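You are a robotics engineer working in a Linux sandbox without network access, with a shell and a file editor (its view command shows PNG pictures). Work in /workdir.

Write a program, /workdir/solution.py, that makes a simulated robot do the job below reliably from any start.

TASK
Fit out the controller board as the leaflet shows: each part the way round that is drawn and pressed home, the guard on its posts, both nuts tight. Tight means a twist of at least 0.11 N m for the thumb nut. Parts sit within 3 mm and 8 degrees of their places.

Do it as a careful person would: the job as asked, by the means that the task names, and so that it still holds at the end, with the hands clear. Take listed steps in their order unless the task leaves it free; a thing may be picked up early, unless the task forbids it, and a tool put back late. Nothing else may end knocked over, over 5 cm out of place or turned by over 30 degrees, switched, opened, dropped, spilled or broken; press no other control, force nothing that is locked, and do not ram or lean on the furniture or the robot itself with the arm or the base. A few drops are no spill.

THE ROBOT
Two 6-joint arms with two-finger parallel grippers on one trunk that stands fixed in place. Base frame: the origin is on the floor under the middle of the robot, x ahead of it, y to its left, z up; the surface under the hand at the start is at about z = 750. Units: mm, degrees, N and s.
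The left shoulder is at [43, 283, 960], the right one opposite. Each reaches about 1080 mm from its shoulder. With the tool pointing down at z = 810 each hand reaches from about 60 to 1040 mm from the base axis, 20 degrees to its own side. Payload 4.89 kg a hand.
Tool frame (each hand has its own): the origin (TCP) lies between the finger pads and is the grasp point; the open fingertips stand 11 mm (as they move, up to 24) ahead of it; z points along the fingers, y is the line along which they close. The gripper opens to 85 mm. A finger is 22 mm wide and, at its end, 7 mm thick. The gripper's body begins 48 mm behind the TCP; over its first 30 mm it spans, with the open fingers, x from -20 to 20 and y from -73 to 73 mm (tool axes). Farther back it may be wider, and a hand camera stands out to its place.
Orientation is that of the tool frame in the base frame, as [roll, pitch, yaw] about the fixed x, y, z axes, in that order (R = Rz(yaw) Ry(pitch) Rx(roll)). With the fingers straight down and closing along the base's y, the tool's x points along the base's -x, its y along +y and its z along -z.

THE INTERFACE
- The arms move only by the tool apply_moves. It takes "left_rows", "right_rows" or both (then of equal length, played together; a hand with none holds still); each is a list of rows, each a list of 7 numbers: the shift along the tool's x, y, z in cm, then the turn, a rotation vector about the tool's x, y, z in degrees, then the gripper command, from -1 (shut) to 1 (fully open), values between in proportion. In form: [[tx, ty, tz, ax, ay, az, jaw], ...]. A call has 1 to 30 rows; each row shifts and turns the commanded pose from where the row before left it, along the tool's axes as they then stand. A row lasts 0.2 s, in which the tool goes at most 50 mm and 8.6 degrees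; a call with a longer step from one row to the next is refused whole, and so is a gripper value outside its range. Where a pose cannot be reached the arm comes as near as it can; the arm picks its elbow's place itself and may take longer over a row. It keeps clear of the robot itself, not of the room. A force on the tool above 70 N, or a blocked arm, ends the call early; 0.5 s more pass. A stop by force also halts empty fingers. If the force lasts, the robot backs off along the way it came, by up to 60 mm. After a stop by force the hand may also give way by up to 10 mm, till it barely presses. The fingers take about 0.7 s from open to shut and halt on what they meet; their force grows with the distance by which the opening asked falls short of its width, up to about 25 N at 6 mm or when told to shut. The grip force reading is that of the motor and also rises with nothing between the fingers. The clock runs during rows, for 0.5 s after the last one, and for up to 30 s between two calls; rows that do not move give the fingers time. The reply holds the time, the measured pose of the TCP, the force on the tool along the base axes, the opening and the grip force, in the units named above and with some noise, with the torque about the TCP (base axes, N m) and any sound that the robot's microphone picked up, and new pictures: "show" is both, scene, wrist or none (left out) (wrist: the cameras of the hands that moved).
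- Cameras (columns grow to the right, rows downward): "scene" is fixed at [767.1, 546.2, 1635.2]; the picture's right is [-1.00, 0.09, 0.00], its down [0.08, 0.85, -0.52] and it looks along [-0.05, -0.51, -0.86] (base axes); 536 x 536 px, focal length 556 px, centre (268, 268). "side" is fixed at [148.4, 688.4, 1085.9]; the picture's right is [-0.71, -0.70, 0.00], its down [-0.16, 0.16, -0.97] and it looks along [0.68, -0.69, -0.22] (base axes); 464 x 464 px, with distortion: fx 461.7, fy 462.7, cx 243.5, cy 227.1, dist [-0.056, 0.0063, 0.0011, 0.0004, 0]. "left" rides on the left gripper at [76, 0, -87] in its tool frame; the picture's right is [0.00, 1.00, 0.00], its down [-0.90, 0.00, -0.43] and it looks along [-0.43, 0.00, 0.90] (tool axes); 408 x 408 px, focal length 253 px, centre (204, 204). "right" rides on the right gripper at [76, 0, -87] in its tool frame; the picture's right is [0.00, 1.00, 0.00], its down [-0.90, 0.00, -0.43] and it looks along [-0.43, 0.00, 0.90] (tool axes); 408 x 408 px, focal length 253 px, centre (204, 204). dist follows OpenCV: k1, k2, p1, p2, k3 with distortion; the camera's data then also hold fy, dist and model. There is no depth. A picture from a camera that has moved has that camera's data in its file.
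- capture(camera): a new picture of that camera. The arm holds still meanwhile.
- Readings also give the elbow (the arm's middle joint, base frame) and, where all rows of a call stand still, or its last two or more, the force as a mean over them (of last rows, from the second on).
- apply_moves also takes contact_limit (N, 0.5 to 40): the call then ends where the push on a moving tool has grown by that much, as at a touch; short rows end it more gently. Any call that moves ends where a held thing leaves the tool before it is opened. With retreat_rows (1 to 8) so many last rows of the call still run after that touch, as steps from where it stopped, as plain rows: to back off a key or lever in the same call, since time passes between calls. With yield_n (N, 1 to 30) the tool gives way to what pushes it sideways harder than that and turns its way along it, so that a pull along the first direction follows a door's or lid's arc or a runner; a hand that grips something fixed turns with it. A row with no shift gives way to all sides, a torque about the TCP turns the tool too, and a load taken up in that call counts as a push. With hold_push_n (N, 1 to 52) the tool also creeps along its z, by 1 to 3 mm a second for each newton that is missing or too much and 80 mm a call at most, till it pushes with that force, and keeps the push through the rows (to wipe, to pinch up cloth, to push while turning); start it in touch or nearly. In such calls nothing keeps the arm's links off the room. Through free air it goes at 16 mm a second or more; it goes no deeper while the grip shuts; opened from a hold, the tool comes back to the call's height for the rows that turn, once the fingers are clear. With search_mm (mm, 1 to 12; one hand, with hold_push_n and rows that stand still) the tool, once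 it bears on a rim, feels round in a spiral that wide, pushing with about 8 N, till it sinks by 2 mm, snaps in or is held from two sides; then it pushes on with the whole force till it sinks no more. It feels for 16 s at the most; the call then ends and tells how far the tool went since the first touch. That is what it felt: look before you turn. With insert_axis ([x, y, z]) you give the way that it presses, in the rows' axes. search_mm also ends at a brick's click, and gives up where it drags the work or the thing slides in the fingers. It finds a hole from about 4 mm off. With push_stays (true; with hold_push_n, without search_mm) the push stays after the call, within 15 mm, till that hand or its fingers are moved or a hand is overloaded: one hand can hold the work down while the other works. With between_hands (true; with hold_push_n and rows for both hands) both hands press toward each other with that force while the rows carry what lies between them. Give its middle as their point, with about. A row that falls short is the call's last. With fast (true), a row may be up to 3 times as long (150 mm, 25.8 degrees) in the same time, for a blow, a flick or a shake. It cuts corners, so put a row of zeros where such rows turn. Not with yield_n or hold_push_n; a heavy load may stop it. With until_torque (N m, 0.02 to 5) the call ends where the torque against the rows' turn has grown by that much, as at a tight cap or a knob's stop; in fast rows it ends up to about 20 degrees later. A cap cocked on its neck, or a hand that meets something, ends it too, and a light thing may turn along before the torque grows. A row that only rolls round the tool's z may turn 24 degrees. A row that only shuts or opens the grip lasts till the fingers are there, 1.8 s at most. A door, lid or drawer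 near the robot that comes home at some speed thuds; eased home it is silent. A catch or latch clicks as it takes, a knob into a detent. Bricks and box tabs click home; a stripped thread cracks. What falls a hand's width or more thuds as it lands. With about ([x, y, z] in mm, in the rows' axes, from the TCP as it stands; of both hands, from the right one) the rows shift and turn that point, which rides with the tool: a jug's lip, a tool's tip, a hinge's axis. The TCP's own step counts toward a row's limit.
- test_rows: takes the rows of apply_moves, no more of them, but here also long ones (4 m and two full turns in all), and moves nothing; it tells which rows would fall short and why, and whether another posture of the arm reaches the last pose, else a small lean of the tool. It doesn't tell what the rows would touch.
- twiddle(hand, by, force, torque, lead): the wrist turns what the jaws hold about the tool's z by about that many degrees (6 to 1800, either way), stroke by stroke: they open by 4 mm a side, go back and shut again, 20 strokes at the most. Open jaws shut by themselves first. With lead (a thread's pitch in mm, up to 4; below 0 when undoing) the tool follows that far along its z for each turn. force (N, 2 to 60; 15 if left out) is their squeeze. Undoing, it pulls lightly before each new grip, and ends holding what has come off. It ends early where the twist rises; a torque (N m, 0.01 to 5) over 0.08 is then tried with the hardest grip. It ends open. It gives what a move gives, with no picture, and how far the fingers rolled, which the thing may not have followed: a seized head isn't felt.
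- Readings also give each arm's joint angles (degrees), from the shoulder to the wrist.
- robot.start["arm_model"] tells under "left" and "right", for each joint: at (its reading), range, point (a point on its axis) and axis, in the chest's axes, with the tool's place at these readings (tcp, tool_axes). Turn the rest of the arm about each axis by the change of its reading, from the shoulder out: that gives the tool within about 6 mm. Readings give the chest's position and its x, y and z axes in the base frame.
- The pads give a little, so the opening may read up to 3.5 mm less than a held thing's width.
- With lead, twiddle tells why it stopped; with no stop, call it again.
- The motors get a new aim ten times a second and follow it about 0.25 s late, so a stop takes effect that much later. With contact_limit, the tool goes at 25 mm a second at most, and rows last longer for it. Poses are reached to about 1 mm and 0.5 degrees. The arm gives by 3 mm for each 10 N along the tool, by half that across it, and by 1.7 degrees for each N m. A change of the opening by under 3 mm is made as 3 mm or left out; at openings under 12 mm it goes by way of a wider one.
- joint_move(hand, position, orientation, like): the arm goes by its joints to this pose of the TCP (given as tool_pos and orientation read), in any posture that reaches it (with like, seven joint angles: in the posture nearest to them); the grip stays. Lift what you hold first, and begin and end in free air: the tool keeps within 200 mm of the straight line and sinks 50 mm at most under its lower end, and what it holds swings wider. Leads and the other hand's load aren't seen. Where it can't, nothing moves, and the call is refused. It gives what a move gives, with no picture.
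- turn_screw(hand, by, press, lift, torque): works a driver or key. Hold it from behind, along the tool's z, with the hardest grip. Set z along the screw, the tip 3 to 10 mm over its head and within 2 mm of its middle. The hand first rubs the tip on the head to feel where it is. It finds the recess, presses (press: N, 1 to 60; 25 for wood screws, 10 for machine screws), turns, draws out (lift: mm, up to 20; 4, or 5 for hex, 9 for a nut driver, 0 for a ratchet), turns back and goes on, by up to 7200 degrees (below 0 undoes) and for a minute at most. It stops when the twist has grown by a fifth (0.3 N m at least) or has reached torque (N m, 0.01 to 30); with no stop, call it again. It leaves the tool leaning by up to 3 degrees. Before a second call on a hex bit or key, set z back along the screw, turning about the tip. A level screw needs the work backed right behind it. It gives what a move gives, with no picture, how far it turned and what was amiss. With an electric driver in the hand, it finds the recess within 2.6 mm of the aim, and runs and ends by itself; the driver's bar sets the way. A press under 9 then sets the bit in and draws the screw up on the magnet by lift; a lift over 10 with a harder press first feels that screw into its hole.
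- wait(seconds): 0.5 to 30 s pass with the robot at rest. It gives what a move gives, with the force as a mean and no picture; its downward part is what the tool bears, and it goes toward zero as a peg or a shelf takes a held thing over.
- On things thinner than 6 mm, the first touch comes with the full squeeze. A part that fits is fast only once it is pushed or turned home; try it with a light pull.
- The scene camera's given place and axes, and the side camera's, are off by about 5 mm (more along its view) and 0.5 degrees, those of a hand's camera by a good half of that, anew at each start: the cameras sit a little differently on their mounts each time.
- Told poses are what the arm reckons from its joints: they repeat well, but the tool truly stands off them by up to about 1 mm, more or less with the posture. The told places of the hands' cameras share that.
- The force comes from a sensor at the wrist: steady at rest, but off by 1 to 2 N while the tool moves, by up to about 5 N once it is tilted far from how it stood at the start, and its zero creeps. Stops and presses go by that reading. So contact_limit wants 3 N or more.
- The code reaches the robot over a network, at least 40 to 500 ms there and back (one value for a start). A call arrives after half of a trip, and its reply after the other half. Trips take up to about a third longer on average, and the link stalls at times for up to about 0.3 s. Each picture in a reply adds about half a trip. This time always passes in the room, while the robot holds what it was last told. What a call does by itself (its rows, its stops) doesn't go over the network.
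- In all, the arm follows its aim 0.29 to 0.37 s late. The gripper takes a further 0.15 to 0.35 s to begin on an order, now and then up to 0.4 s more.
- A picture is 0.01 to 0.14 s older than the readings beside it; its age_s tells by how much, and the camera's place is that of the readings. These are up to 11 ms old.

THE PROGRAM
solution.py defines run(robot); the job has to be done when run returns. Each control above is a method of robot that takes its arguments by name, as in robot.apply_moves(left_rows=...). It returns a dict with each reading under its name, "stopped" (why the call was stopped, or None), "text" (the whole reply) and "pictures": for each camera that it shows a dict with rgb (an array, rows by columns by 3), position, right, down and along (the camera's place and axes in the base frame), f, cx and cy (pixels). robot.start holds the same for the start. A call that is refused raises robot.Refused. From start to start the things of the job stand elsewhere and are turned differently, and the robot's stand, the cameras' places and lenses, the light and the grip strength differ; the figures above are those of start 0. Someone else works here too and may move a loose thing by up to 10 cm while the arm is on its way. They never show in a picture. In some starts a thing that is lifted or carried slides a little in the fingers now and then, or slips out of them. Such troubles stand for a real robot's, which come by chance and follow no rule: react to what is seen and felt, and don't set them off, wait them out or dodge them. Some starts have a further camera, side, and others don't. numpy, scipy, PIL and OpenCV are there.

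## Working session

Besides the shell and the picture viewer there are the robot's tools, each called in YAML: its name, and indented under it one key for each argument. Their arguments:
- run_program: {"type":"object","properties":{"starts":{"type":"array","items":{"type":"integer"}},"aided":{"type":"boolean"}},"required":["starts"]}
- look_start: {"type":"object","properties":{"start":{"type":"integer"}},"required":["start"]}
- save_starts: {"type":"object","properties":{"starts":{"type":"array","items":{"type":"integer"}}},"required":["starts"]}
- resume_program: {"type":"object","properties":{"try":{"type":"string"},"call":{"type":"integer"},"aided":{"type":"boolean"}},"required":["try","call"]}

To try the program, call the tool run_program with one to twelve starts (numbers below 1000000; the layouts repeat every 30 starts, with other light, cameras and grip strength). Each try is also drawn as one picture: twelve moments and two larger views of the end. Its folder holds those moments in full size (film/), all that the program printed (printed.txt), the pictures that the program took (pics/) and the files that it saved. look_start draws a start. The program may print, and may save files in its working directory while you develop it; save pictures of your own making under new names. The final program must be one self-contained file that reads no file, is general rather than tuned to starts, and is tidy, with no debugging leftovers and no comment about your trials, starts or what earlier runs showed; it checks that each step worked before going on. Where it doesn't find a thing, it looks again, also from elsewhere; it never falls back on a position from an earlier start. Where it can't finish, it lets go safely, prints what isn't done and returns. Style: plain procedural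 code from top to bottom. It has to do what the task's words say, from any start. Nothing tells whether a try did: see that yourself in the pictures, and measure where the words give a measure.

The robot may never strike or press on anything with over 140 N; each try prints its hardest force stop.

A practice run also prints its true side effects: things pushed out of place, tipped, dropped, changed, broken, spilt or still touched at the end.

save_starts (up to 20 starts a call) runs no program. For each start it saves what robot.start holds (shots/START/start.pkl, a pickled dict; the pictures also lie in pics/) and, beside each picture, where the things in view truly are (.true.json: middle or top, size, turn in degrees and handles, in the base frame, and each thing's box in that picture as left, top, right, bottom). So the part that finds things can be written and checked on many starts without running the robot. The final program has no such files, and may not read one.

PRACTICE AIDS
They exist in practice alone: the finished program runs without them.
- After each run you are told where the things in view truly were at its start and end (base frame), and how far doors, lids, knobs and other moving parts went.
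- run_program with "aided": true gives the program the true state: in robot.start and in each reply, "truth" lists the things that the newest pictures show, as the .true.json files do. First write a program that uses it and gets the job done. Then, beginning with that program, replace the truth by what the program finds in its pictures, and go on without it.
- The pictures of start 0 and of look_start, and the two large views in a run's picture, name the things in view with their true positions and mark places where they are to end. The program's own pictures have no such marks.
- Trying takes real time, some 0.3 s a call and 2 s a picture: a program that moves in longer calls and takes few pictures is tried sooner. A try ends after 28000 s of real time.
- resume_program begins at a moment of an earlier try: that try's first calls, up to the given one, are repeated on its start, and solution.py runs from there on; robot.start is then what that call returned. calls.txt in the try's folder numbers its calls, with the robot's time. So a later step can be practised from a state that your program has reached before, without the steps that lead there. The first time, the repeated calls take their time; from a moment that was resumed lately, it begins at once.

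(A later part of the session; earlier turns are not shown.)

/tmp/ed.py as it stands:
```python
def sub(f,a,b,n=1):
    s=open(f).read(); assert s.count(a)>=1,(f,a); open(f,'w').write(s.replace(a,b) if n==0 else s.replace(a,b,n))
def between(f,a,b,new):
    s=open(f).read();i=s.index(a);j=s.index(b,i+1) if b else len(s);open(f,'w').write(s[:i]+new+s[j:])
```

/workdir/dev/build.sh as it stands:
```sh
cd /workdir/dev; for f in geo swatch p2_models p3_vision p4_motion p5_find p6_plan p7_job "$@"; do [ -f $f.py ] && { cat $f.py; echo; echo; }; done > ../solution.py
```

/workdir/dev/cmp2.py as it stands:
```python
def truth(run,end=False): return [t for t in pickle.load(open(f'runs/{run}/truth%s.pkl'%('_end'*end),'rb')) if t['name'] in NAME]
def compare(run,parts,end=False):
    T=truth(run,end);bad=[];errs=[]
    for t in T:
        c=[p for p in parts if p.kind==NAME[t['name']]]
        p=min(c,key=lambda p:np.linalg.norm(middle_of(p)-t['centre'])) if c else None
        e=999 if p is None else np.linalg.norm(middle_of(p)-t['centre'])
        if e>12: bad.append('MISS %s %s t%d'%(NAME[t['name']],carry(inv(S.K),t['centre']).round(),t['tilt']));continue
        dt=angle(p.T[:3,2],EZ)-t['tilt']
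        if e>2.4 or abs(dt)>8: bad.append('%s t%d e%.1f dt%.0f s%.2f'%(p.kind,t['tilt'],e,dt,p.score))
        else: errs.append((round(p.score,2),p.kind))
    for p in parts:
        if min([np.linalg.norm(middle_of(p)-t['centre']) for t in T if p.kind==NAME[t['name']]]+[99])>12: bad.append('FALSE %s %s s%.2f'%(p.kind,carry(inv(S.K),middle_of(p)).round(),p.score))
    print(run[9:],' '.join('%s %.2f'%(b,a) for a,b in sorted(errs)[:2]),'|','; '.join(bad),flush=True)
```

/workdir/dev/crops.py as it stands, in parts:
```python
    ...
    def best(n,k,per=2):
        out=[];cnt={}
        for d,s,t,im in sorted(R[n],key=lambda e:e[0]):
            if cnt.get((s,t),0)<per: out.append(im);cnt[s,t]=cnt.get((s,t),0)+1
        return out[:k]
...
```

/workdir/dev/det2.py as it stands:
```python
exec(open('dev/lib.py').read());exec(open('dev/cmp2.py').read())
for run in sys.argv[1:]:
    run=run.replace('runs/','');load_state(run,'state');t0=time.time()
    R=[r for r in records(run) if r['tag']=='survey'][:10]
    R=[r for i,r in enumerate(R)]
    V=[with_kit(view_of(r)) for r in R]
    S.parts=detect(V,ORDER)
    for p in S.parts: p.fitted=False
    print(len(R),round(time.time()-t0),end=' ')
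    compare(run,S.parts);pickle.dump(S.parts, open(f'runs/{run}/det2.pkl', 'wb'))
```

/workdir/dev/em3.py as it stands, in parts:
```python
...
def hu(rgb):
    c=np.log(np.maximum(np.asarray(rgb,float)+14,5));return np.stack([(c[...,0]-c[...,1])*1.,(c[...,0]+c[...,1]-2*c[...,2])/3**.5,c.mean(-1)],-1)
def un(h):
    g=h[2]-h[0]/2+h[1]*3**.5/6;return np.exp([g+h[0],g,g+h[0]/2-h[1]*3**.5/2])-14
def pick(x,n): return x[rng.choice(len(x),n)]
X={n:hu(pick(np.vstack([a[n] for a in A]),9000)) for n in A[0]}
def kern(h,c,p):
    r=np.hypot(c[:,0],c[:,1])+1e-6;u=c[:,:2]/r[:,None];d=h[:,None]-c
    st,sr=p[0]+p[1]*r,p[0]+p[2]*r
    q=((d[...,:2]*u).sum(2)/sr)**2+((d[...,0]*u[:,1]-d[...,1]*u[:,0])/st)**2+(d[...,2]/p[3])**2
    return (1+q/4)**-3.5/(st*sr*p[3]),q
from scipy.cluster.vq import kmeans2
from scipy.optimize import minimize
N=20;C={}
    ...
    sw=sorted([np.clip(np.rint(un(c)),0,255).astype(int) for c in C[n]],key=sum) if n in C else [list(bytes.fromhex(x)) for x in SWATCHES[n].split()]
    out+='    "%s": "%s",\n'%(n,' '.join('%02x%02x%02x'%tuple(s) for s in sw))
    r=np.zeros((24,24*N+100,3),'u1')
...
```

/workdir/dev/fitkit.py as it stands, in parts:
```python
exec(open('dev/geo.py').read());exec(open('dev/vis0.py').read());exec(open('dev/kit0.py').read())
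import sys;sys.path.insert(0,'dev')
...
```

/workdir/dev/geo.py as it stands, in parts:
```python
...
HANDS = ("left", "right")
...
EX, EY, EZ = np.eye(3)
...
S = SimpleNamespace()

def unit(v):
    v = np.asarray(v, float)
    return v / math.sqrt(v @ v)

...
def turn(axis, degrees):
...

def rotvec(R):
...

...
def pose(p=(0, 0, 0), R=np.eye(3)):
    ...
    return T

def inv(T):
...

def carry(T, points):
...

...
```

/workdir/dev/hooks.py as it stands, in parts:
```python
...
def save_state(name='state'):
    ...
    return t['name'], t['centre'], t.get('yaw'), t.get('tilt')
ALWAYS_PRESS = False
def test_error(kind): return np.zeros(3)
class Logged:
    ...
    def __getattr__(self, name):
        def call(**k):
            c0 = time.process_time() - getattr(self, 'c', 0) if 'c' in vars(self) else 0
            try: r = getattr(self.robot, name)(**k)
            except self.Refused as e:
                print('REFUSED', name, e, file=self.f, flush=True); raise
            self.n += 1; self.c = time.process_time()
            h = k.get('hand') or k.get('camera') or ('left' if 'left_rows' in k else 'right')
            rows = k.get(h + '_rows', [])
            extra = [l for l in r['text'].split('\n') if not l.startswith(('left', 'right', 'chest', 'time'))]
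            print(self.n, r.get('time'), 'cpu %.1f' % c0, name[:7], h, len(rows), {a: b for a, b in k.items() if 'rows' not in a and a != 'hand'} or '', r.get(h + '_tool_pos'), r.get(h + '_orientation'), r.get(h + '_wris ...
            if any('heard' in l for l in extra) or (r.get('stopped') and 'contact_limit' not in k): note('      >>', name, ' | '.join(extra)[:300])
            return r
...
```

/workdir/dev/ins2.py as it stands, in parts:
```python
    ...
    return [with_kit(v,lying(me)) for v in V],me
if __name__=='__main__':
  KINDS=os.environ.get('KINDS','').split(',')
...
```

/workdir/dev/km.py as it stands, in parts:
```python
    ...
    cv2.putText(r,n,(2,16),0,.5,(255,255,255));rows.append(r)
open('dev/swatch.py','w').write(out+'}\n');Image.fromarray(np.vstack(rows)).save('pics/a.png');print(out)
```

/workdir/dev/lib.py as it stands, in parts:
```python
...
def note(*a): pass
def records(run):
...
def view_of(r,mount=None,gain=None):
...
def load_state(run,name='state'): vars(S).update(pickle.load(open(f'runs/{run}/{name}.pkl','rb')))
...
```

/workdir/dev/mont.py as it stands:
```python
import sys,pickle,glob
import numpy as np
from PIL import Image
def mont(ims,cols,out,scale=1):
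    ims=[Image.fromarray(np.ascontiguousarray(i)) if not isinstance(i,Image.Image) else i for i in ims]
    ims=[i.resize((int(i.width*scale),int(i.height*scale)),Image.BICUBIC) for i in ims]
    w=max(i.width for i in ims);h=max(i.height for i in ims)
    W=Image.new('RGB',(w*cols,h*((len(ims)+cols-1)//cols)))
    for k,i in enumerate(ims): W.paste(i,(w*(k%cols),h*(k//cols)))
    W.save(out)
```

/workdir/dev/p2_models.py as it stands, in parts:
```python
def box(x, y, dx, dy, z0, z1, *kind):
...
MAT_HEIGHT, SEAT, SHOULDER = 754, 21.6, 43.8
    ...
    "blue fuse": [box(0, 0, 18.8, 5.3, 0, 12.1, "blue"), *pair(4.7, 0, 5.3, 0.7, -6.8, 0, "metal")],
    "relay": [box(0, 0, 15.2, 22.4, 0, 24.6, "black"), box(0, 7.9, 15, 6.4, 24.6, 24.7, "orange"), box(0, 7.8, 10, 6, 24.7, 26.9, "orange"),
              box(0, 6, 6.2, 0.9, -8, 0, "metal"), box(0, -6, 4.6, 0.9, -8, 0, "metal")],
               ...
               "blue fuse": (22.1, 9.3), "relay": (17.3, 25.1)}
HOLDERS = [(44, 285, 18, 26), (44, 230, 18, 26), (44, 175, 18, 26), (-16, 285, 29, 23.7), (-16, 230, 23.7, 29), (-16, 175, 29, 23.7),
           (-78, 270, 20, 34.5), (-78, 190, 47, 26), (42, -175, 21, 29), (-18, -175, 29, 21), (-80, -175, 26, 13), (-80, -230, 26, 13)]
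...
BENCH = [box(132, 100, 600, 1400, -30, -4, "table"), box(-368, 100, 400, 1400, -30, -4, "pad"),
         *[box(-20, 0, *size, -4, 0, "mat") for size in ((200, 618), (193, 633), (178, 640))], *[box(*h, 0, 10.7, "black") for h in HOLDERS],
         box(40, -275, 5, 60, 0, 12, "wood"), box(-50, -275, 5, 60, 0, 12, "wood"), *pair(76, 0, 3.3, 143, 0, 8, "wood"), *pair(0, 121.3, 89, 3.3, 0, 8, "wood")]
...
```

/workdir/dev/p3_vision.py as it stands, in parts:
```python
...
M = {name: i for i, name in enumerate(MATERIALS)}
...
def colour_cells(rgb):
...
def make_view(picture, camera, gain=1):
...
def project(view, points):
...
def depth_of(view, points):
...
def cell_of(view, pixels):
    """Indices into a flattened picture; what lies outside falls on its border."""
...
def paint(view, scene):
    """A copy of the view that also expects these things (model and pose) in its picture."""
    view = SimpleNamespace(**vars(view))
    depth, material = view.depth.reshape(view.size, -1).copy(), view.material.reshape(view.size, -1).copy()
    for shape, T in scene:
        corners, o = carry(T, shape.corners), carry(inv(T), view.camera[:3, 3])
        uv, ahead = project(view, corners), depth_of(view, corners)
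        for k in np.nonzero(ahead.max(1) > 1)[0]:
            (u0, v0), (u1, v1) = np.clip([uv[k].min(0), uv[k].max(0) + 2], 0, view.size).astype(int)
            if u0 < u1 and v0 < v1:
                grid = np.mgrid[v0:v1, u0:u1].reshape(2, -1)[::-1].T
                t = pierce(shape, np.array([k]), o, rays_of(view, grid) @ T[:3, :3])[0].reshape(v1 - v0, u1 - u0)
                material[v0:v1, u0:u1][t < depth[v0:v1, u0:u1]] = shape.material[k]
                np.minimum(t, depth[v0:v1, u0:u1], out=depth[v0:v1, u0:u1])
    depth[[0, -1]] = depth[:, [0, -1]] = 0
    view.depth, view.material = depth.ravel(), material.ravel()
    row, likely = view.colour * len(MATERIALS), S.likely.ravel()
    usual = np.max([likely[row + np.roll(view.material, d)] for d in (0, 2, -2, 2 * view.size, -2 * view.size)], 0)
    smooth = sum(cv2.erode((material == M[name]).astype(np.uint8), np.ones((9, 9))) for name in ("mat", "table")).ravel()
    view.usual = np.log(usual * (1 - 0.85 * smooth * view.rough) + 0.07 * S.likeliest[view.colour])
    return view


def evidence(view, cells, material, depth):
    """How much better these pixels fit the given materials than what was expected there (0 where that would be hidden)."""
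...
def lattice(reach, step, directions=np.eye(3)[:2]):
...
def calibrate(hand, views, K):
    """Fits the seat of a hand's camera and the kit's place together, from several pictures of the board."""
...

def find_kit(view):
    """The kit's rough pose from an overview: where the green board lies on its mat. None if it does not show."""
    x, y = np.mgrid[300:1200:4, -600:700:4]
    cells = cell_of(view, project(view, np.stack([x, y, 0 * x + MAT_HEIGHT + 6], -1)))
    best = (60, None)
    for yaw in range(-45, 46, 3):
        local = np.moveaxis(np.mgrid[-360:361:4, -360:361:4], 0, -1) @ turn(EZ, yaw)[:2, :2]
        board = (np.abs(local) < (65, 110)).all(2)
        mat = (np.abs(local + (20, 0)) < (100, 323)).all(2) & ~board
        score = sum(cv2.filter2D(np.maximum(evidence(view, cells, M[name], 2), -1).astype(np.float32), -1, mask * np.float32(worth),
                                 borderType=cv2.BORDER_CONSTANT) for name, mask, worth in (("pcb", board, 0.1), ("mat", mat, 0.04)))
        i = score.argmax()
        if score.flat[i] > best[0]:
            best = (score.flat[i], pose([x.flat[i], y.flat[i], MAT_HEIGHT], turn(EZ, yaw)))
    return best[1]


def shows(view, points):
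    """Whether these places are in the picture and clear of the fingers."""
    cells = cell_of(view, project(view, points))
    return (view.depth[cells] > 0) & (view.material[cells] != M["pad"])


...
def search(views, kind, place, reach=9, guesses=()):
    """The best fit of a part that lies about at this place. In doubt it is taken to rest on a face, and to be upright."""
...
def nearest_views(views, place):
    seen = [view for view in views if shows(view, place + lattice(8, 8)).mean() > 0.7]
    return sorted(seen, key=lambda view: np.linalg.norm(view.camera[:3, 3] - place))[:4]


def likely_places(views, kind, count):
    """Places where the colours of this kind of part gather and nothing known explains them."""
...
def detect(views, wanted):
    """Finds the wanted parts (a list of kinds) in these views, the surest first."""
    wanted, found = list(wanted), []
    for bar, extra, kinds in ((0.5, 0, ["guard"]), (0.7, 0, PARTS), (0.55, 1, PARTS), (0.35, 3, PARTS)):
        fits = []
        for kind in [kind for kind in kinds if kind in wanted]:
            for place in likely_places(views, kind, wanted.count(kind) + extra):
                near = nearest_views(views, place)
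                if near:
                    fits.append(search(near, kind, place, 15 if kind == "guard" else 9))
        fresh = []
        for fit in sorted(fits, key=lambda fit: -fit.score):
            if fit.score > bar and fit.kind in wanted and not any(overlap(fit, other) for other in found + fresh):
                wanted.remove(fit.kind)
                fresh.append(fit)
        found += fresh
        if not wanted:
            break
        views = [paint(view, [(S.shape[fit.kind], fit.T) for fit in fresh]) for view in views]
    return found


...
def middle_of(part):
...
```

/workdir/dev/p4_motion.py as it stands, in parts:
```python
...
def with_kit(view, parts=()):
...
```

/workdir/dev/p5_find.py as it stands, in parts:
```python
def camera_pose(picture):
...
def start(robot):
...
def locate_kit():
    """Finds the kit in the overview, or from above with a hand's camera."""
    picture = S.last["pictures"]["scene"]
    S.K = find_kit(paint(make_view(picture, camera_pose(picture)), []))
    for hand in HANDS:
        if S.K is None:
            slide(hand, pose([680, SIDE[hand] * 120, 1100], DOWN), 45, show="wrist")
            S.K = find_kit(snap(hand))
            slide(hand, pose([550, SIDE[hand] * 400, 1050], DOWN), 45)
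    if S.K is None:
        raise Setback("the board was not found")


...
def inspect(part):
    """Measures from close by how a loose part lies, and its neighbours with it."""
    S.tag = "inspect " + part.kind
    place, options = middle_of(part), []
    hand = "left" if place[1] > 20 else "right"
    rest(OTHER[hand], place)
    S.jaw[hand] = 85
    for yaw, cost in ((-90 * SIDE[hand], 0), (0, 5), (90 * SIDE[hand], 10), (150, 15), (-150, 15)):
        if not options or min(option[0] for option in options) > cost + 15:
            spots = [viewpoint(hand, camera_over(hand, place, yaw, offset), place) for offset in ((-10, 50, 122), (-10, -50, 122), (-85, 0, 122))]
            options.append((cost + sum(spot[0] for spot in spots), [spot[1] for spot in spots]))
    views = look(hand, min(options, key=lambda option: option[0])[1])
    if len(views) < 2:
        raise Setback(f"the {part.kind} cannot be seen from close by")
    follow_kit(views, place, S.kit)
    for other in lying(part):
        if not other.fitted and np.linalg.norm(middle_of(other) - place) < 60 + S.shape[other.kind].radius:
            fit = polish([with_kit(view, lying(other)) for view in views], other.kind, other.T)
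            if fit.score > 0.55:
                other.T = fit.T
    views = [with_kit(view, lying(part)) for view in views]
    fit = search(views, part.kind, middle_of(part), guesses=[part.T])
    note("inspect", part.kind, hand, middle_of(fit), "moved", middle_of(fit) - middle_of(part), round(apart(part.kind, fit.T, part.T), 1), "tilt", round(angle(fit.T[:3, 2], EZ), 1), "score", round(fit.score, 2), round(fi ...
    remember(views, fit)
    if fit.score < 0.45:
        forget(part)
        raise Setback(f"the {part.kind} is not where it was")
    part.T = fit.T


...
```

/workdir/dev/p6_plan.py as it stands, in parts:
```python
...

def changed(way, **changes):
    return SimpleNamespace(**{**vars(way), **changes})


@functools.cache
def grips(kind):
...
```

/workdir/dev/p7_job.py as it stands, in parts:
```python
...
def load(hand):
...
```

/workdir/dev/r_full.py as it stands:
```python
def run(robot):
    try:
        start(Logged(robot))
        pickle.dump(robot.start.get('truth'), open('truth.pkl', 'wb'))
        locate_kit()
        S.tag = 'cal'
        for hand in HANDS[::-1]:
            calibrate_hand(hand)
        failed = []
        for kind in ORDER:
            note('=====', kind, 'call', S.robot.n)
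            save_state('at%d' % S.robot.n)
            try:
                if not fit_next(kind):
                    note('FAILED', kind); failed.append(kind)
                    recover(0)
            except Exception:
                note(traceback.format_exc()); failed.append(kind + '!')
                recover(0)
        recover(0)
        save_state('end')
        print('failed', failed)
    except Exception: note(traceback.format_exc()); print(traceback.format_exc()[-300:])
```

View /workdir/pics/a.png

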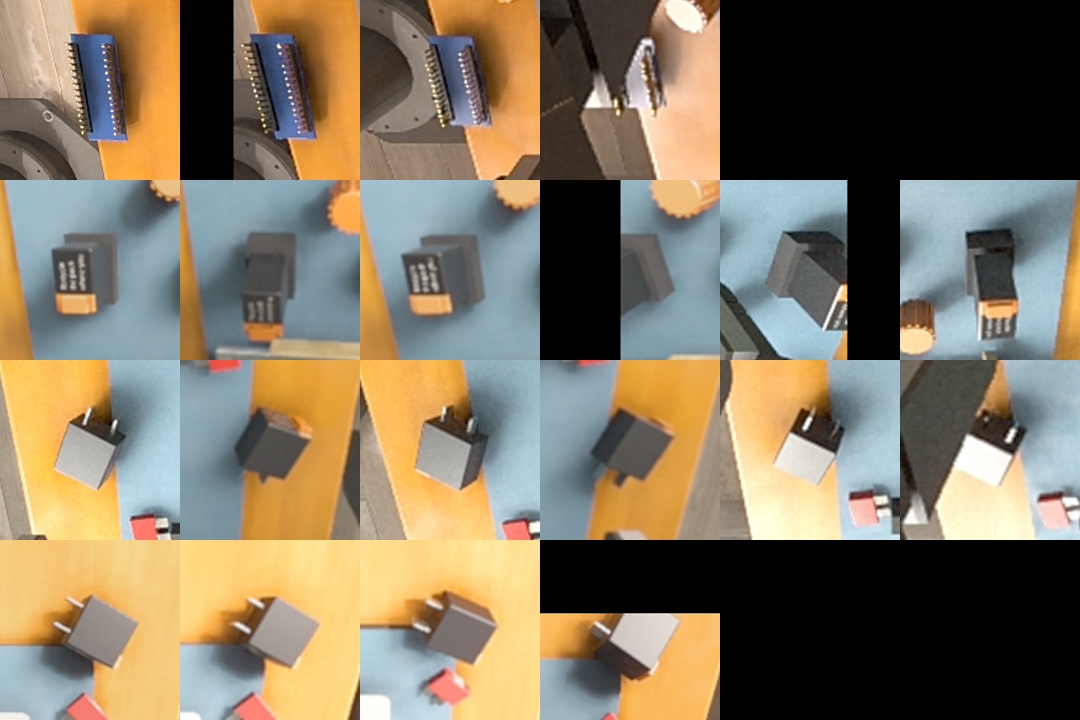

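```bash
cd /workdir; export OMP_NUM_THREADS=1; python - <<'EOF'
exec(open('/tmp/ed.py').read())
sub('dev/p2_models.py','"relay": [box(0, 0, 15.2, 22.4, 0, 24.6, "black")','"relay": [box(0, 0, 15.2, 22.4, 0, 24.6, "case")')
between('dev/p2_models.py','HOLDERS = [','POSTS = ','''HOLDERS = {"plug": [(44, y, 18, 26) for y in (285, 230, 175)], "driver": [(-16, 285, 29, 23.7), (-16, 230, 23.7, 29), (-16, 175, 29, 23.7)],
           "display": [(-78, 270, 20, 34.5)], "processor": [(-78, 190, 47, 26)], "relay": [(42, -175, 21, 29), (-18, -175, 29, 21)],
           "red fuse": [(-80, -175, 26, 13)], "blue fuse": [(-80, -230, 26, 13)]}
''')
sub('dev/p2_models.py','*[box(*h, 0, 10.7, "black") for h in HOLDERS],','*[box(*h, 0, 10.7, "black") for kind in HOLDERS for h in HOLDERS[kind]],')
s=open('dev/swatch.py').read()
l=[x for x in s.split('\n') if x.startswith('    "black"')][0]
open('dev/swatch.py','w').write(s.replace(l,l+'\n'+l.replace('"black"','"case"')))
EOF
sed -n '/^HOLDERS/,/^POSTS/p' dev/p2_models.py; grep -n HOLDERS dev/p*.py
cat > dev/learn4.py <<'EOF'
exec(open('dev/ins2.py').read().split("if __name__")[0])
rng=np.random.default_rng(0);X=[]
for f in sorted(glob.glob('runs/01[45]*/ins2b.pkl')):
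    A=pickle.load(open(f,'rb'));run=A[0]['run'];R={r['n']:r for r in records(run)};load_state(run,'end')
    for b in A:
        if b['kind']!='relay' or b['e']>2: continue
        c=carry(b['T'],S.shape['relay'].middle)
        for n,r in R.items():
            if n in b['ns'] or r['tag']=='survey':
                v=make_view(dict(rgb=np.zeros((408,408,3),'u1'),f=r['f']),r['tools'][r['hand']]@r['mount']) if 0 else SimpleNamespace(camera=r['tools'][r['hand']]@r['mount'],f=r['f'],size=408)
                uv=project(v,c)
                if uv.min()<30 or uv.max()>380 or depth_of(v,c)>260: continue
                v=paint(view_of(r),[(S.shape['relay'],b['T'])])
                i=np.nonzero(cv2.erode((v.material==M['case']).reshape(408,408).astype('u1'),np.ones((5,5))).ravel())[0]
                img=((cv2.GaussianBlur(v.rgb.astype('f4'),(0,0),.6)+14)*r['gain']-14).reshape(-1,3)
                if len(i)>30: X.append(img[rng.choice(i,100)])
X=np.vstack(X);print(len(X),np.percentile(X.mean(1),[1,10,50,75,90,97,99]))
src=open('dev/em3.py').read()
exec(src[src.index('def hu'):src.index('def pick')]);exec(src[src.index('def kern'):src.index('from scipy.optimize')])
H=hu(X[rng.choice(len(X),9000)]);C=kmeans2(H/(.05,.05,.12),20,minit='++',seed=1,iter=5)[0]*(.05,.05,.12)
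for _ in range(12):
    k,q=kern(H,C,np.array([.022,.016,.13,.2]));w=k/(k.sum(1,keepdims=True)+1e-3)/(1+q/4)**.5;C=(w.T@H)/w.sum(0)[:,None]
print(' '.join('%02x%02x%02x'%tuple(s) for s in sorted([np.clip(np.rint(un(c)),0,255).astype(int) for c in C],key=sum)))
EOF
python dev/learn4.py
```

```text
HOLDERS = {"plug": [(44, y, 18, 26) for y in (285, 230, 175)], "driver": [(-16, 285, 29, 23.7), (-16, 230, 23.7, 29), (-16, 175, 29, 23.7)],
           "display": [(-78, 270, 20, 34.5)], "processor": [(-78, 190, 47, 26)], "relay": [(42, -175, 21, 29), (-18, -175, 29, 21)],
           "red fuse": [(-80, -175, 26, 13)], "blue fuse": [(-80, -230, 26, 13)]}
POSTS = [(6, 100), (6, -44)]
dev/p2_models.py:37:HOLDERS = {"plug": [(44, y, 18, 26) for y in (285, 230, 175)], "driver": [(-16, 285, 29, 23.7), (-16, 230, 23.7, 29), (-16, 175, 29, 23.7)],
dev/p2_models.py:46:         *[box(-20, 0, *size, -4, 0, "mat") for size in ((200, 618), (193, 633), (178, 640))], *[box(*h, 0, 10.7, "black") for kind in HOLDERS for h in HOLDERS[kind]],
31300 [ 15.69  36.91  62.3   79.95 105.69 161.22 236.23]
15191c 1e1a1a 392214 26282b 342822 2f2f30 523117 2d343a 383838 3a3a3a 3b3b3c 3e3e3e 414041 484647 4b4647 494748 554945 684e3f 5d5b5c a4a1a1
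```

```bash
cd /workdir; export OMP_NUM_THREADS=1; python - <<'EOF'
exec(open('/tmp/ed.py').read())
s=open('dev/swatch.py').read()
l=[x for x in s.split('\n') if x.startswith('    "case"')][0]
open('dev/swatch.py','w').write(s.replace(l,'    "case": "15191c 1e1a1a 392214 26282b 342822 2f2f30 523117 2d343a 383838 3e3e3e 484647 4b4647 554945 505154 684e3f 5d5b5c 6c6b6b 828181 a4a1a1 d0cfcf",'))
sub('dev/p3_vision.py','''            for place in likely_places(views, kind, wanted.count(kind) + extra):
''','''            holders = [carry(S.K, [x, y, 15]) for x, y, *_ in HOLDERS.get(kind, ()) if extra]
            for place in likely_places(views, kind, wanted.count(kind) + extra) + holders:
''')
sub('dev/p2_models.py','''*[box(*h, 0, 10.7, "black") for kind in HOLDERS for h in HOLDERS[kind]],
''','''
         *[box(*holder, 0, 10.7, "black") for kind in HOLDERS for holder in HOLDERS[kind]],
''')
sub('dev/p2_models.py','(178, 640))], \n','(178, 640))],\n')
sub('dev/p5_find.py','''    fit = search(views, part.kind, middle_of(part), guesses=[part.T])
''','''    fit = search(views, part.kind, middle_of(part), guesses=[part.T])
    if fit.score < 0.65:
        fit = max([fit] + [search(views, part.kind, place) for place in likely_places(views, part.kind, 2)], key=lambda fit: fit.score)
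''')
EOF
sed -i 's/\[:10\]/[:10]/' dev/det2.py
(python dev/det2.py runs/014_start* > /tmp/d14.txt 2>&1 &) ; timeout 570 python dev/det2.py runs/015_start* > /tmp/d15.txt 2>&1; sleep 65; cat /tmp/d14.txt /tmp/d15.txt
```

```text
10 21 47 driver 0.68 relay 0.79 | 
10 21 48 driver 0.57 driver 0.66 | 
10 27 49 driver 0.71 plug 0.75 | MISS processor [-161.  157.    2.] t180; plug t90 e3.3 dt1 s1.04
10 14 50 driver 0.70 driver 0.87 | 
10 15 51 driver 0.70 plug 0.84 | 
10 26 52 nut 0.62 driver 0.63 | 
10 28 53 driver 0.57 red fuse 0.68 | driver t120 e1.9 dt22 s0.57; plug t77 e1.4 dt13 s0.80
10 25 54 driver 0.75 plug 0.75 | MISS driver [-124.  285.    7.] t91
10 18 55 nut 0.64 relay 0.67 | plug t73 e2.8 dt17 s0.84
10 20 56 driver 0.58 display 0.67 | 
10 31 57 driver 0.46 display 0.49 | 
10 26 58 driver 0.50 driver 0.62 | relay t90 e4.9 dt-7 s0.55
10 20 30 driver 0.62 red fuse 0.82 | 
10 23 31 driver 0.50 nut 0.58 | 
10 26 32 driver 0.64 nut 0.72 | driver t120 e1.6 dt16 s0.57; relay t90 e3.6 dt-0 s0.90
10 18 33 display 0.67 driver 0.72 | 
10 27 34 driver 0.38 driver 0.58 | nut t0 e0.8 dt8 s1.05
10 16 35 nut 0.72 knob 0.73 | 
10 22 36 blue fuse 0.74 guard 0.75 | 
10 13 37 driver 0.79 driver 0.80 | 
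10 17 38 driver 0.69 nut 0.69 | 
10 12 42 driver 0.75 plug 0.76 | 
10 16 44 nut 0.65 driver 0.85 | 
10 12 59 driver 0.74 relay 0.79 | driver t103 e1.1 dt-8 s0.79
```

```bash
cd /workdir; export OMP_NUM_THREADS=1; cat > /tmp/v4.py <<'EOF'
exec(open('dev/lib.py').read());exec(open('dev/cmp2.py').read())
run='014_start49';load_state(run,'state');P=pickle.load(open(f'runs/{run}/det2.pkl','rb'))
V=[with_kit(view_of(r),P) for r in [r for r in records(run) if r['tag']=='survey'][:10]]
ims=[]
for pl in likely_places(V,'processor',3):
    near=nearest_views(V,pl);print(carry(inv(S.K),pl),len(near))
    if near:
        f=search(near,'processor',pl);print(carry(inv(S.K),middle_of(f)),f.score,f.share,f.colour)
c=carry(S.K,[-161,157,3]);print([round(shows(v,c+lattice(8,8)).mean(),2) for v in V])
near=nearest_views(V,c+[8,0,0]);f=search(near,'processor',c);print(len(near),carry(inv(S.K),middle_of(f)),f.score,f.share,f.colour)
for v in V[:6]:
    im=v.rgb.copy();im[(v.material==M['pad']).reshape(408,408)]//=2;ims.append(im)
mont(ims,3,'pics/a.png',.8)
EOF
python /tmp/v4.py
```

```text
[-156.  162.    8.] 0
[-156.  134.    8.] 0
[-148.  188.    8.] 2
[-140.32  167.58   25.06] 0.3186896500979771 0.10037075891666501 0.30475171922888833
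[np.float64(0.0), np.float64(0.0), np.float64(0.67), np.float64(0.67), np.float64(0.0), np.float64(0.56), np.float64(0.0), np.float64(0.0), np.float64(0.0), np.float64(0.0)]
3 [-160.46  156.96    3.06] 0.7449023616114294 0.24010123887866944 0.8244092715651211
```

View /workdir/pics/a.png

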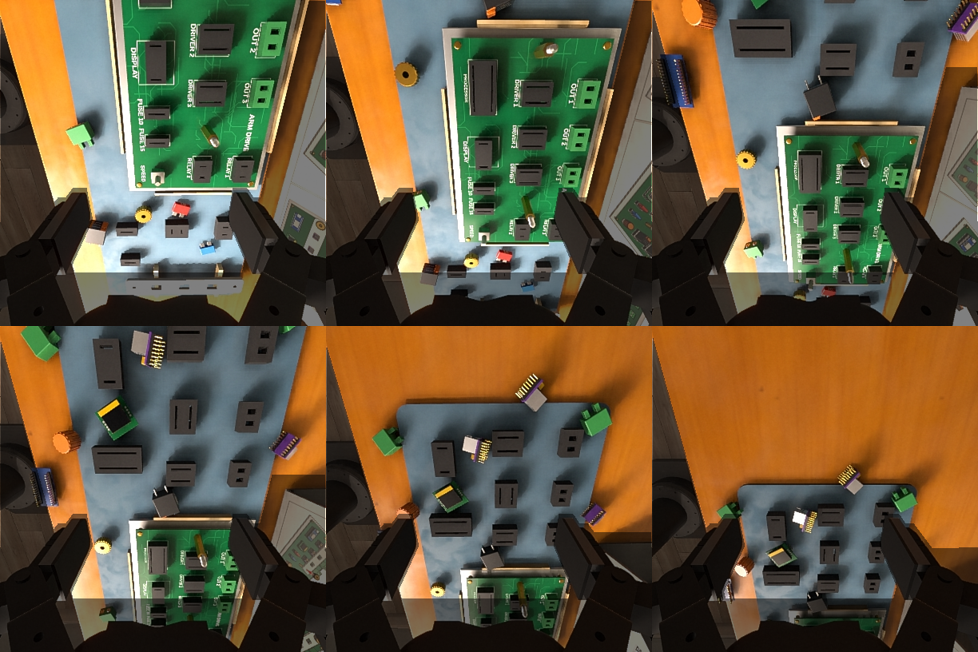

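```bash
cd /workdir; export OMP_NUM_THREADS=1; sed -i 's/lattice(8, 8)).mean() > 0.7\]/lattice(8, 8)).mean() > 0.5]/' dev/p3_vision.py; python dev/det2.py runs/014_start49 & python dev/det2.py runs/014_start54; wait; cat dev/sim.py; cat dev/kit0.py; ls shots | wc -l
```

```text
10 19 49 driver 0.71 knob 0.71 | 
10 28 54 driver 0.42 driver 0.75 | 
"""Kinematic stand-in: perfect vision and contacts, to test plans and routes."""
exec(open('dev/lib.py').read())
import traceback, copy
VERB=int(os.environ.get('V','0'))
LOG=[]
def note(*a):
    LOG.append(' '.join(map(str,a)))
    if VERB>1 or VERB and a[0] in('SETBACK','STAGING','NUDGE','=====','plan','take','put down','DETOUR'): print('%6.0f'%S.last['time'],*a,flush=True)
def remember(*a): pass
def save_state(*a): pass
def truth_near(p): return ''
def test_error(kind): return np.zeros(3)
class Fake:
    class Refused(Exception): pass
    def __init__(s):
        s.T={h:pose([S.K[0,3]-190,SIDE[h]*400+S.K[1,3]/2,950],DOWN) for h in HANDS};s.w=dict.fromkeys(HANDS,85.);s.t=0;s.stop=dict.fromkeys(HANDS,0.)
    def reply(s):
        r=dict(time=s.t,stopped=None,text='',pictures={})
        for h in HANDS:
            r.update({h+'_tool_pos':s.T[h][:3,3].copy(),h+'_orientation':Rotation.from_matrix(s.T[h][:3,:3]).as_euler('xyz',degrees=True),h+'_width':s.w[h],h+'_wrist_force':np.zeros(3),h+'_gripper_force':30})
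        return r
    def apply_moves(s,**k):
        for h in HANDS:
            for row in k.get(h+'_rows',[]):
                assert np.linalg.norm(row[:3])<=5.001 and -1<=row[6]<=1,row
                assert np.linalg.norm(row[3:6])<=8.61 or (np.linalg.norm(row[3:5])<1e-3 and abs(row[5])<=24),row
                s.T[h]=s.T[h]@pose(np.array(row[:3])*10,spin(np.radians(row[3:6])));s.t+=.2
                s.w[h]=max((row[6]+1)*42.5,s.stop[h])
                if s.w[h]>s.stop[h]+2: s.stop[h]=0
                if not reachable(h,s.T[h],0,180): note('SETBACK','UNREACHABLE ROW',h,s.T[h][:3,3],joints(h,s.T[h]),getattr(S,'tag',''))
        s.t+=.9
        return s.reply()
    def joint_move(s,hand,position,orientation,like=None):
        s.T[hand]=pose(position,Rotation.from_euler('xyz',orientation,degrees=True).as_matrix());s.t+=4;note('SETBACK','JOINTMOVE');return s.reply()
    def twiddle(s,**k):
        s.t+=170;return {**s.reply(),'stopped':'torque'}
def snap(hand): return SimpleNamespace(tool=tool(hand),camera=tool(hand)@S.mount[hand])
def with_kit(v,parts=()): return v
def follow_kit(*a): return True
def _fit(kind,T): return SimpleNamespace(kind=kind,T=T,score=1.,share=.4,off=0.)
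def polish(views,kind,T): return _fit(kind,T)
def search(views,kind,place,reach=9,guesses=()): return _fit(kind,guesses[0])
def glance(view,part,T,*a): return _fit(part.kind,T)
def detect(views,wanted): return [p for p in ALL if not p.fitted]
_grasp=grasp
def grasp(hand,part,T,way,extra):
    S.robot.stop[hand]=0;slide(hand,backed(T@way.grip,22),5);S.robot.w[hand]=way.width+extra
    _m=globals()['move']
    def m(h,path=(),jaw=None,**k):
        if jaw is not None and jaw<way.width: S.robot.stop[h]=way.width
        return _m(h,path,jaw,**k)
    globals()['move']=m
    try: _grasp(hand,part,T,way,extra)
    finally: globals()['move']=_m
def bear(hand,force,floor):
    slide(hand,shifted(tool(hand),(floor+3-tool(hand)[2,3])*EZ),3);S.snaps=int(np.random.rand()<.5 or force>25)
def play(run,state='state',K=None,kinds=ORDER):
    global ALL
    load_state(run,state);LOG.clear();np.random.seed(0)
    if K is not None:
        K=pose([*K,754])
        for p in S.parts: p.T=K@inv(S.K)@p.T
        S.K=K
    ALL=list(S.parts);S.lost=False;S.snaps=0;S.held=dict.fromkeys(HANDS);S.jaw=dict.fromkeys(HANDS,85.)
    S.robot=Fake();S.last=S.robot.reply();failed=[];t0=time.process_time()
    todo=list(ORDER)
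    for p in S.parts:
        if p.fitted: todo.remove(p.kind)
    for kind in todo:
        if kind not in kinds or not any(p.kind==kind and not p.fitted for p in ALL): continue
        note('=====',kind)
        try:
            if not fit_next(kind):
                failed.append(kind);recover(0)
        except Exception as e:
            failed.append(kind+'!'+str(e)[:50]);VERB and traceback.print_exc();S.held=dict.fromkeys(HANDS);S.robot.__init__();S.last=S.robot.reply()
    tr={}
    for l in LOG:
        if l.startswith(('SETBACK','STAGING','NUDGE')):
            k=' '.join(l.split()[:3]) if not l.startswith('SETBACK') else l[8:70];tr[k]=tr.get(k,0)+1
    print(run,S.K[:2,3].round(),'parts',len(ALL),'t %.0f cpu %.0f'%(S.last['time'],time.process_time()-t0),'FAILED' if failed else 'ok',failed or '',tr or '',flush=True)
if __name__=='__main__':
    kinds=os.environ.get('KINDS','').split(',') if os.environ.get('KINDS') else ORDER
    for a in sys.argv[1:]:
        a=a.replace('runs/','').split(':')
        play(a[0],a[1] if len(a)>1 and a[1] else 'state',eval(a[2]) if len(a)>2 else None,kinds)
def box(x,y,dx,dy,z0,z1,m,*r): return [x-dx/2,x+dx/2,y-dy/2,y+dy/2,z0,z1,m,*r]
PT=12.6
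KIT={'mat':box(-20,0,200,646,-4,0,'mat'),'plate':box(0,0,146,236,0,4,'metal'),'pcb':box(0,0,130,220,PT-1.6,PT,'pcb')}
for i,y in enumerate((68,28,-12)):
    KIT['out%d'%i]=box(50,y,14.4,22.4,PT,PT+9,'plug');KIT['drv%d'%i]=box(6,y,25.2,20,PT,PT+9,'black')
KIT.update(rel1=box(46,-85,17.4,25,PT,PT+9,'black'),rel2=box(5,-85,17.4,25,PT,PT+9,'black'),proc=box(-40,72,22,43.2,PT,PT+9,'black'),disp=box(-40,12,16,31,PT,PT+9,'black'),
  f1=box(-40,-28,22,9,PT,PT+9,'black'),f2=box(-40,-55,22,9,PT,PT+9,'black'),pot=box(-40,-92,13,13,PT,PT+7.5,'metal'),shaft=box(-40,-92,6,6,PT+7.5,PT+17,'metal','round'))
for i,y in enumerate((100,-44)):
    KIT['post%d'%i]=box(6,y,7.5,7.5,PT,PT+31,'brass','round');KIT['stud%d'%i]=box(6,y,5,5,PT+31,PT+42,'metal','round')
for i,(x,y) in enumerate(((-60,-105),(-60,105),(60,-105),(60,105))): KIT['scr%d'%i]=box(x,y,5.4,5.4,PT,PT+1,'brass','round')
H=[(44,285,18,26),(44,230,18,26),(44,175,18,26),(-16,285,29,24),(-16,230,24,29),(-16,175,29,24),(-78,270,20,34.5),(-78,190,47,26),(42,-175,21,29),(-18,-175,29,21),(-80,-175,26,12.8),(-80,-230,26,12.8)]
for i,h in enumerate(H): KIT['h%d'%i]=box(*h,0,10.6,'black')
for i,h in enumerate(((40,-275,6,60),(-50,-275,6,60))): KIT['rest%d'%i]=box(*h,0,12,'wood')
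for i,h in enumerate(((-76,0,4,142),(76,0,4,142),(0,121,88,4),(0,-121,88,4))): KIT['rail%d'%i]=box(*h,0,8,'wood')
30
```

```bash
cd /workdir; export OMP_NUM_THREADS=1; cat > /tmp/k1.py <<'EOF'
exec(open('dev/lib.py').read())
out=[]
for s in range(30):
    st=pickle.load(open(f'shots/{s}/start.pkl','rb'));p=st['pictures']['scene']
    K=find_kit(paint(make_view(p,camera_pose(p)),[]))
    T=json.load(open(glob.glob(f'shots/{s}/pics/*scene.true.json')[0]));T=T['things'] if isinstance(T,dict) else T
    b=[t for t in T if 'board' in t['name']][0]
    out.append((s,None if K is None else ((K[:2,3]-b['centre'][:2]).round().tolist(),round(np.degrees(rotvec(K[:3,:3])[2])),b['yaw'])))
print(out)
EOF
cat > /tmp/k2.py <<'EOF'
exec(open('dev/lib.py').read())
for d in sorted(glob.glob('runs/01[45]*'))[::2]:
    run=d[5:];load_state(run,'state');R=[r for r in records(run) if r['tag']=='cal'];true=dict(S.mount);o=[]
    for hand in HANDS[::-1]:
        rs=[r for r in R if r['hand']==hand][:6];S.mount[hand]=S.told_mount;S.K=rs[0]['K']
        V=[view_of(r,S.told_mount,1) for r in rs]
        K,sh=calibrate(hand,V,S.K);o.append((np.median(sh).round(2),(inv(true[hand])@S.mount[hand])[:3,3].round(1)))
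    print(run,o)
EOF
python /tmp/k1.py & python /tmp/k2.py; wait
```

```text
014_start47 [(np.float64(0.4), array([ 0.,  0., -0.])), (np.float64(0.47), array([ 0., -0., -0.]))]
014_start49 [(np.float64(0.36), array([ 0.,  0., -0.])), (np.float64(0.4), array([ 0., -0., -0.]))]
014_start51 [(np.float64(0.48), array([-0., -0., -0.])), (np.float64(0.45), array([ 0.,  0., -0.]))]
014_start53 [(np.float64(0.42), array([ 0.,  0., -0.])), (np.float64(0.45), array([ 0.,  0., -0.]))]
014_start55 [(np.float64(0.34), array([ 0.,  0., -0.])), (np.float64(0.44), array([-0.,  0., -0.]))]
014_start57 [(np.float64(0.42), array([-0., -0., -0.])), (np.float64(0.42), array([-0.,  0., -0.]))]
015_start30 [(np.float64(0.32), array([-0. ,  0. , -0.1])), (np.float64(0.45), array([-0.,  0., -0.]))]
015_start32 [(np.float64(0.46), array([ 0., -0., -0.])), (np.float64(0.39), array([ 0.,  0., -0.]))]
015_start34 [(np.float64(0.38), array([ 0.,  0., -0.])), (np.float64(0.37), array([ 0.,  0., -0.]))]
015_start36 [(np.float64(0.32), array([0., 0., 0.])), (np.float64(0.36), array([-0. , -0.1,  0.1]))]
015_start38 [(np.float64(0.4), array([ 0., -0.,  0.])), (np.float64(0.46), array([ 0.,  0., -0.]))]
015_start44 [(np.float64(0.46), array([-0., -0., -0.])), (np.float64(0.48), array([ 0.,  0., -0.]))]Traceback (most recent call last):
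  File "/tmp/k1.py", line 7, in <module>
    b=[t for t in T if 'board' in t['name']][0]
      ~~~~~~~~~~~~~~~~~~~~~~~~~~~~~~~~~~~~~~^^^
IndexError: list index out of range
```

```bash
cd /workdir; export OMP_NUM_THREADS=1; cat > /tmp/k1.py <<'EOF'
exec(open('dev/lib.py').read())
out=[]
KS={int(d.split('start')[1])%30:pickle.load(open(d+'/state.pkl','rb'))['K'] for d in sorted(glob.glob('runs/01[2345]*')) if os.path.exists(d+'/state.pkl')}
for s in range(30):
    st=pickle.load(open(f'shots/{s}/start.pkl','rb'));p=st['pictures']['scene']
    K=find_kit(paint(make_view(p,camera_pose(p)),[]))
    print(s,None if K is None else (K[:2,3], (K[:2,3]-KS[s][:2,3]).round() if s in KS else '',round(np.degrees(rotvec(K[:3,:3])[2])),round(np.degrees(rotvec(KS[s][:3,:3])[2])) if s in KS else ''))
EOF
python /tmp/k1.py
python - <<'EOF'
exec(open('/tmp/ed.py').read())
sub('dev/hooks.py',"""            c0 = time""","""            if S.last.get('time', 0) - self.start.get('time', 0) > CAP: raise KeyboardInterrupt
            c0 = time""")
sub('dev/hooks.py',"ALWAYS_PRESS = False","CAP = 3200")
sub('dev/r_full.py',"    except Exception: note(traceback.format_exc()); print","    except KeyboardInterrupt: note('CAPPED'); print('CAPPED'); save_state('end')\n    except Exception: note(traceback.format_exc()); print")
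EOF
bash dev/build.sh hooks r_full; python dev/undef.py
```

```text
0 (array([828.,  88.]), array([  8., -12.]), 0, 0)
1 (array([824.,  48.]), array([ 4., -2.]), 0, 0)
2 (array([776.,  52.]), array([6., 2.]), 0, 0)
3 (array([660., -56.]), array([-10.,  -6.]), 0, 0)
4 (array([824.,  12.]), array([ 4., 12.]), 0, 0)
5 (array([664.,  48.]), array([-6., -2.]), 0, 0)
6 (array([712., 128.]), array([ -8., -22.]), 0, 0)
7 (array([864., -56.]), array([-6., -6.]), 0, 0)
8 (array([864.,  12.]), array([-7., 13.]), 0, 0)
9 (array([772.,  52.]), array([2., 2.]), 0, 0)
10 (array([820., -60.]), array([ 0., -9.]), 0, 0)
11 None
12 (array([720., 144.]), array([-0., -6.]), 0, 0)
13 (array([668., 148.]), array([-2., -2.]), 0, 0)
14 (array([768.,  -4.]), array([-2., -4.]), 0, 0)
15 (array([780., -44.]), array([10.,  6.]), 0, 0)
16 (array([768.,  48.]), array([-2., -2.]), 0, 0)
17 (array([824., 104.]), array([4., 4.]), 0, 0)
18 (array([824.,  52.]), array([4., 2.]), 0, 0)
19 (array([720., 100.]), array([0., 1.]), 0, 0)
20 (array([716., -12.]), array([ -4., -12.]), 0, 0)
21 (array([776., -44.]), array([6., 6.]), 0, 0)
22 (array([760., 160.]), array([-10.,  10.]), 0, 0)
23 (array([776.,  12.]), array([ 6., 13.]), 0, 0)
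24 (array([720., 104.]), array([-0.,  4.]), 0, 0)
25 (array([880., 148.]), array([10., -2.]), 0, 0)
26 (array([872.,  52.]), array([2., 2.]), 0, 0)
27 (array([764.,  52.]), array([-6.,  2.]), 0, 0)
28 None
29 (array([760.,  -8.]), array([-10.,  -8.]), 0, 0)
unused ['run', 'os', 'sounds']
```

```bash
cd /workdir; export OMP_NUM_THREADS=1; cat > /tmp/k1.py <<'EOF'
exec(open('dev/lib.py').read())
import inspect as I
src=open('dev/p3_vision.py').read();src=src[src.index('def find_kit'):src.index('def shows')].replace('best = (60, None)','best=(-1e9,None)').replace('return best[1]','return best');exec(src)
o=[];ims=[]
for s in range(30):
    st=pickle.load(open(f'shots/{s}/start.pkl','rb'));p=st['pictures']['scene']
    sc,K=find_kit(paint(make_view(p,camera_pose(p)),[]));o.append((s,round(sc)))
    if s in(11,28,6): print(K[:3,3]);ims.append(p['rgb'])
print(o);mont(ims,3,'pics/a.png',.7)
EOF
python /tmp/k1.py; head -3 runs/014_start58/moves.txt | cut -c1-200
```

```text
[712. 128. 754.]
[1048.  416.  754.]
[1052.  624.  754.]
[(0, 511), (1, 512), (2, 462), (3, 440), (4, 533), (5, 301), (6, 520), (7, 384), (8, 272), (9, 230), (10, 476), (11, 0), (12, 404), (13, 470), (14, 416), (15, 415), (16, 408), (17, 302), (18, 514), (19, 522), (20, 308), (21, 493), (22, 381), (23, 175), (24, 442), (25, 420), (26, 521), (27, 524), (28, 0), (29, 366)]
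1 3.8 cpu 0.0 apply_m left 7  [530.0, 428.1, 950.0] [-179.9, -0.1, -179.9] [0.1, 0.3, 0.4] 85.3 
2 8.4 cpu 0.0 apply_m right 19 {'show': 'wrist'} [719.5, 95.7, 849.1] [179.9, -0.1, -39.9] [0.1, 0.1, -0.2] 85.3 
3 11.3 cpu 0.1 apply_m right 10 {'show': 'wrist'} [720.6, 75.9, 848.7] [180.0, -0.2, -105.2] [0.1, 0.4, -0.4] 85.3 
```

View /workdir/pics/a.png

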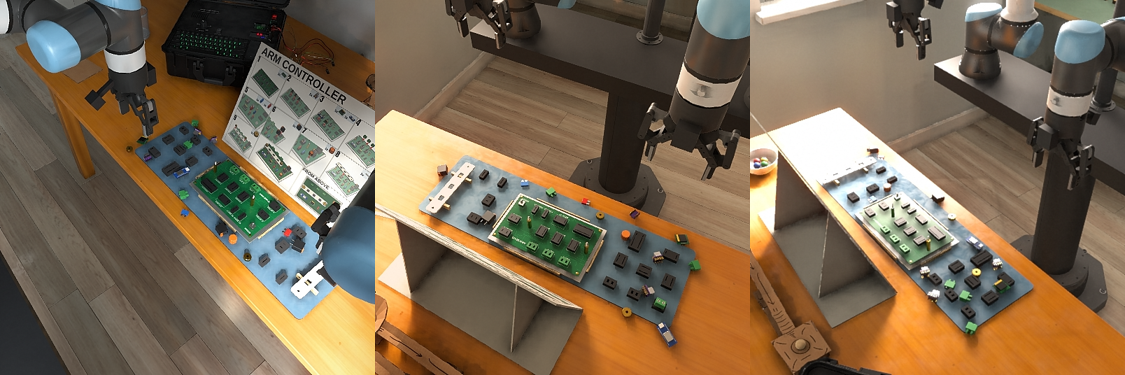

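```bash
cd /workdir; export OMP_NUM_THREADS=1; python - <<'EOF'
exec(open('/tmp/ed.py').read())
between('dev/p3_vision.py','def find_kit(view):','def shows','''def find_kit(view):
    """The kit's rough pose from an overview: where the green board lies on its mat, under any colour cast. None if it does not show."""
    x, y = np.mgrid[300:1200:4, -600:700:4]
    cells = cell_of(view, project(view, np.stack([x, y, 0 * x + MAT_HEIGHT + 6], -1)))
    best = (150, None)
    for cast in np.arange(-0.15, 0.16, 0.075):
        tinted = paint(changed(view, colour=colour_cells((view.rgb + 14.0) * np.exp([cast, 0, -cast]) - 14)), [])
        signs = [np.maximum(evidence(tinted, cells, M[name], 2), -0.5).astype(np.float32) for name in ("pcb", "mat")]
        for yaw in range(-30, 31, 3):
            local = np.moveaxis(np.mgrid[-360:361:4, -360:361:4], 0, -1) @ turn(EZ, yaw)[:2, :2]
            board = (np.abs(local) < (65, 110)).all(2)
            mat = (np.abs(local + (20, 0)) < (100, 323)).all(2) & ~board
            score = sum(cv2.filter2D(sign, -1, mask.astype(np.float32), borderType=cv2.BORDER_CONSTANT)
                        for sign, mask in zip(signs, (0.1 * board, 0.04 * mat)))
            i = score.argmax()
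            if score.flat[i] > best[0]:
                best = (score.flat[i], pose([x.flat[i], y.flat[i], MAT_HEIGHT], turn(EZ, yaw)))
    return best[1]


''')
sub('dev/p6_plan.py','''def changed(way, **changes):
    return SimpleNamespace(**{**vars(way), **changes})


''','')
sub('dev/geo.py','def unit(v):','''def changed(record, **changes):
    return SimpleNamespace(**{**vars(record), **changes})

def unit(v):''')
sub('dev/p3_vision.py','for cast in np.arange(-0.15, 0.16, 0.075):','for tint in np.arange(-0.15, 0.16, 0.075):')
sub('dev/p3_vision.py','np.exp([cast, 0, -cast])','np.exp([tint, 0, -tint])')
sub('dev/p3_vision.py','view = SimpleNamespace(**vars(view))','view = changed(view)')
sub('dev/p5_find.py','find_kit(paint(make_view(picture, camera_pose(picture)), []))','find_kit(make_view(picture, camera_pose(picture)))')
EOF
cat > /tmp/k1.py <<'EOF'
exec(open('dev/lib.py').read())
src=open('dev/p3_vision.py').read();src=src[src.index('def find_kit'):src.index('def shows')].replace('best = (150, None)','best=(-1e9,None)').replace('return best[1]','return best');exec(src)
KS={int(d.split('start')[1])%30:pickle.load(open(d+'/state.pkl','rb'))['K'] for d in sorted(glob.glob('runs/01[2345]*')) if os.path.exists(d+'/state.pkl')}
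t0=time.time()
for s in range(30):
    st=pickle.load(open(f'shots/{s}/start.pkl','rb'));p=st['pictures']['scene']
    sc,K=find_kit(make_view(p,camera_pose(p)));print(s,round(sc),(K[:2,3]-KS[s][:2,3]).round(),round(np.degrees(rotvec(K[:3,:3])[2])),end=' | ')
print(time.time()-t0)
EOF
python /tmp/k1.py
```

```text
0 542 [  8. -12.] 0 | 1 539 [ 4. -2.] 0 | 2 510 [6. 2.] 0 | 3 482 [-10.  -6.] 0 | 4 575 [ 4. 12.] 0 | 5 359 [-2.  2.] 0 | 6 540 [ -8. -22.] 0 | 7 474 [-2. -6.] 0 | 8 389 [-11.   9.] 0 | 9 263 [2. 6.] 0 | 10 509 [ 0. -9.] 0 | 11 570 [  4. -10.] 0 | 12 436 [-0. -6.] 0 | 13 513 [-2. -2.] 0 | 14 472 [-2. -0.] 0 | 15 536 [10.  6.] 0 | 16 451 [-2. -2.] 0 | 17 593 [4. 4.] 0 | 18 557 [4. 6.] 0 | 19 581 [0. 1.] 0 | 20 454 [ -4. -12.] 0 | 21 551 [6. 6.] 0 | 22 431 [-10.   6.] 0 | 23 448 [ 6. 13.] 0 | 24 475 [-0.  4.] 0 | 25 587 [10. -2.] 0 | 26 548 [2. 2.] 0 | 27 556 [-6. -2.] 0 | 28 366 [12. -2.] 0 | 29 444 [-10.  -0.] 0 | 49.707685232162476
```

```bash
cd /workdir; bash dev/build.sh hooks r_full; python dev/undef.py
```

```text
unused ['os', 'sounds', 'run']
```

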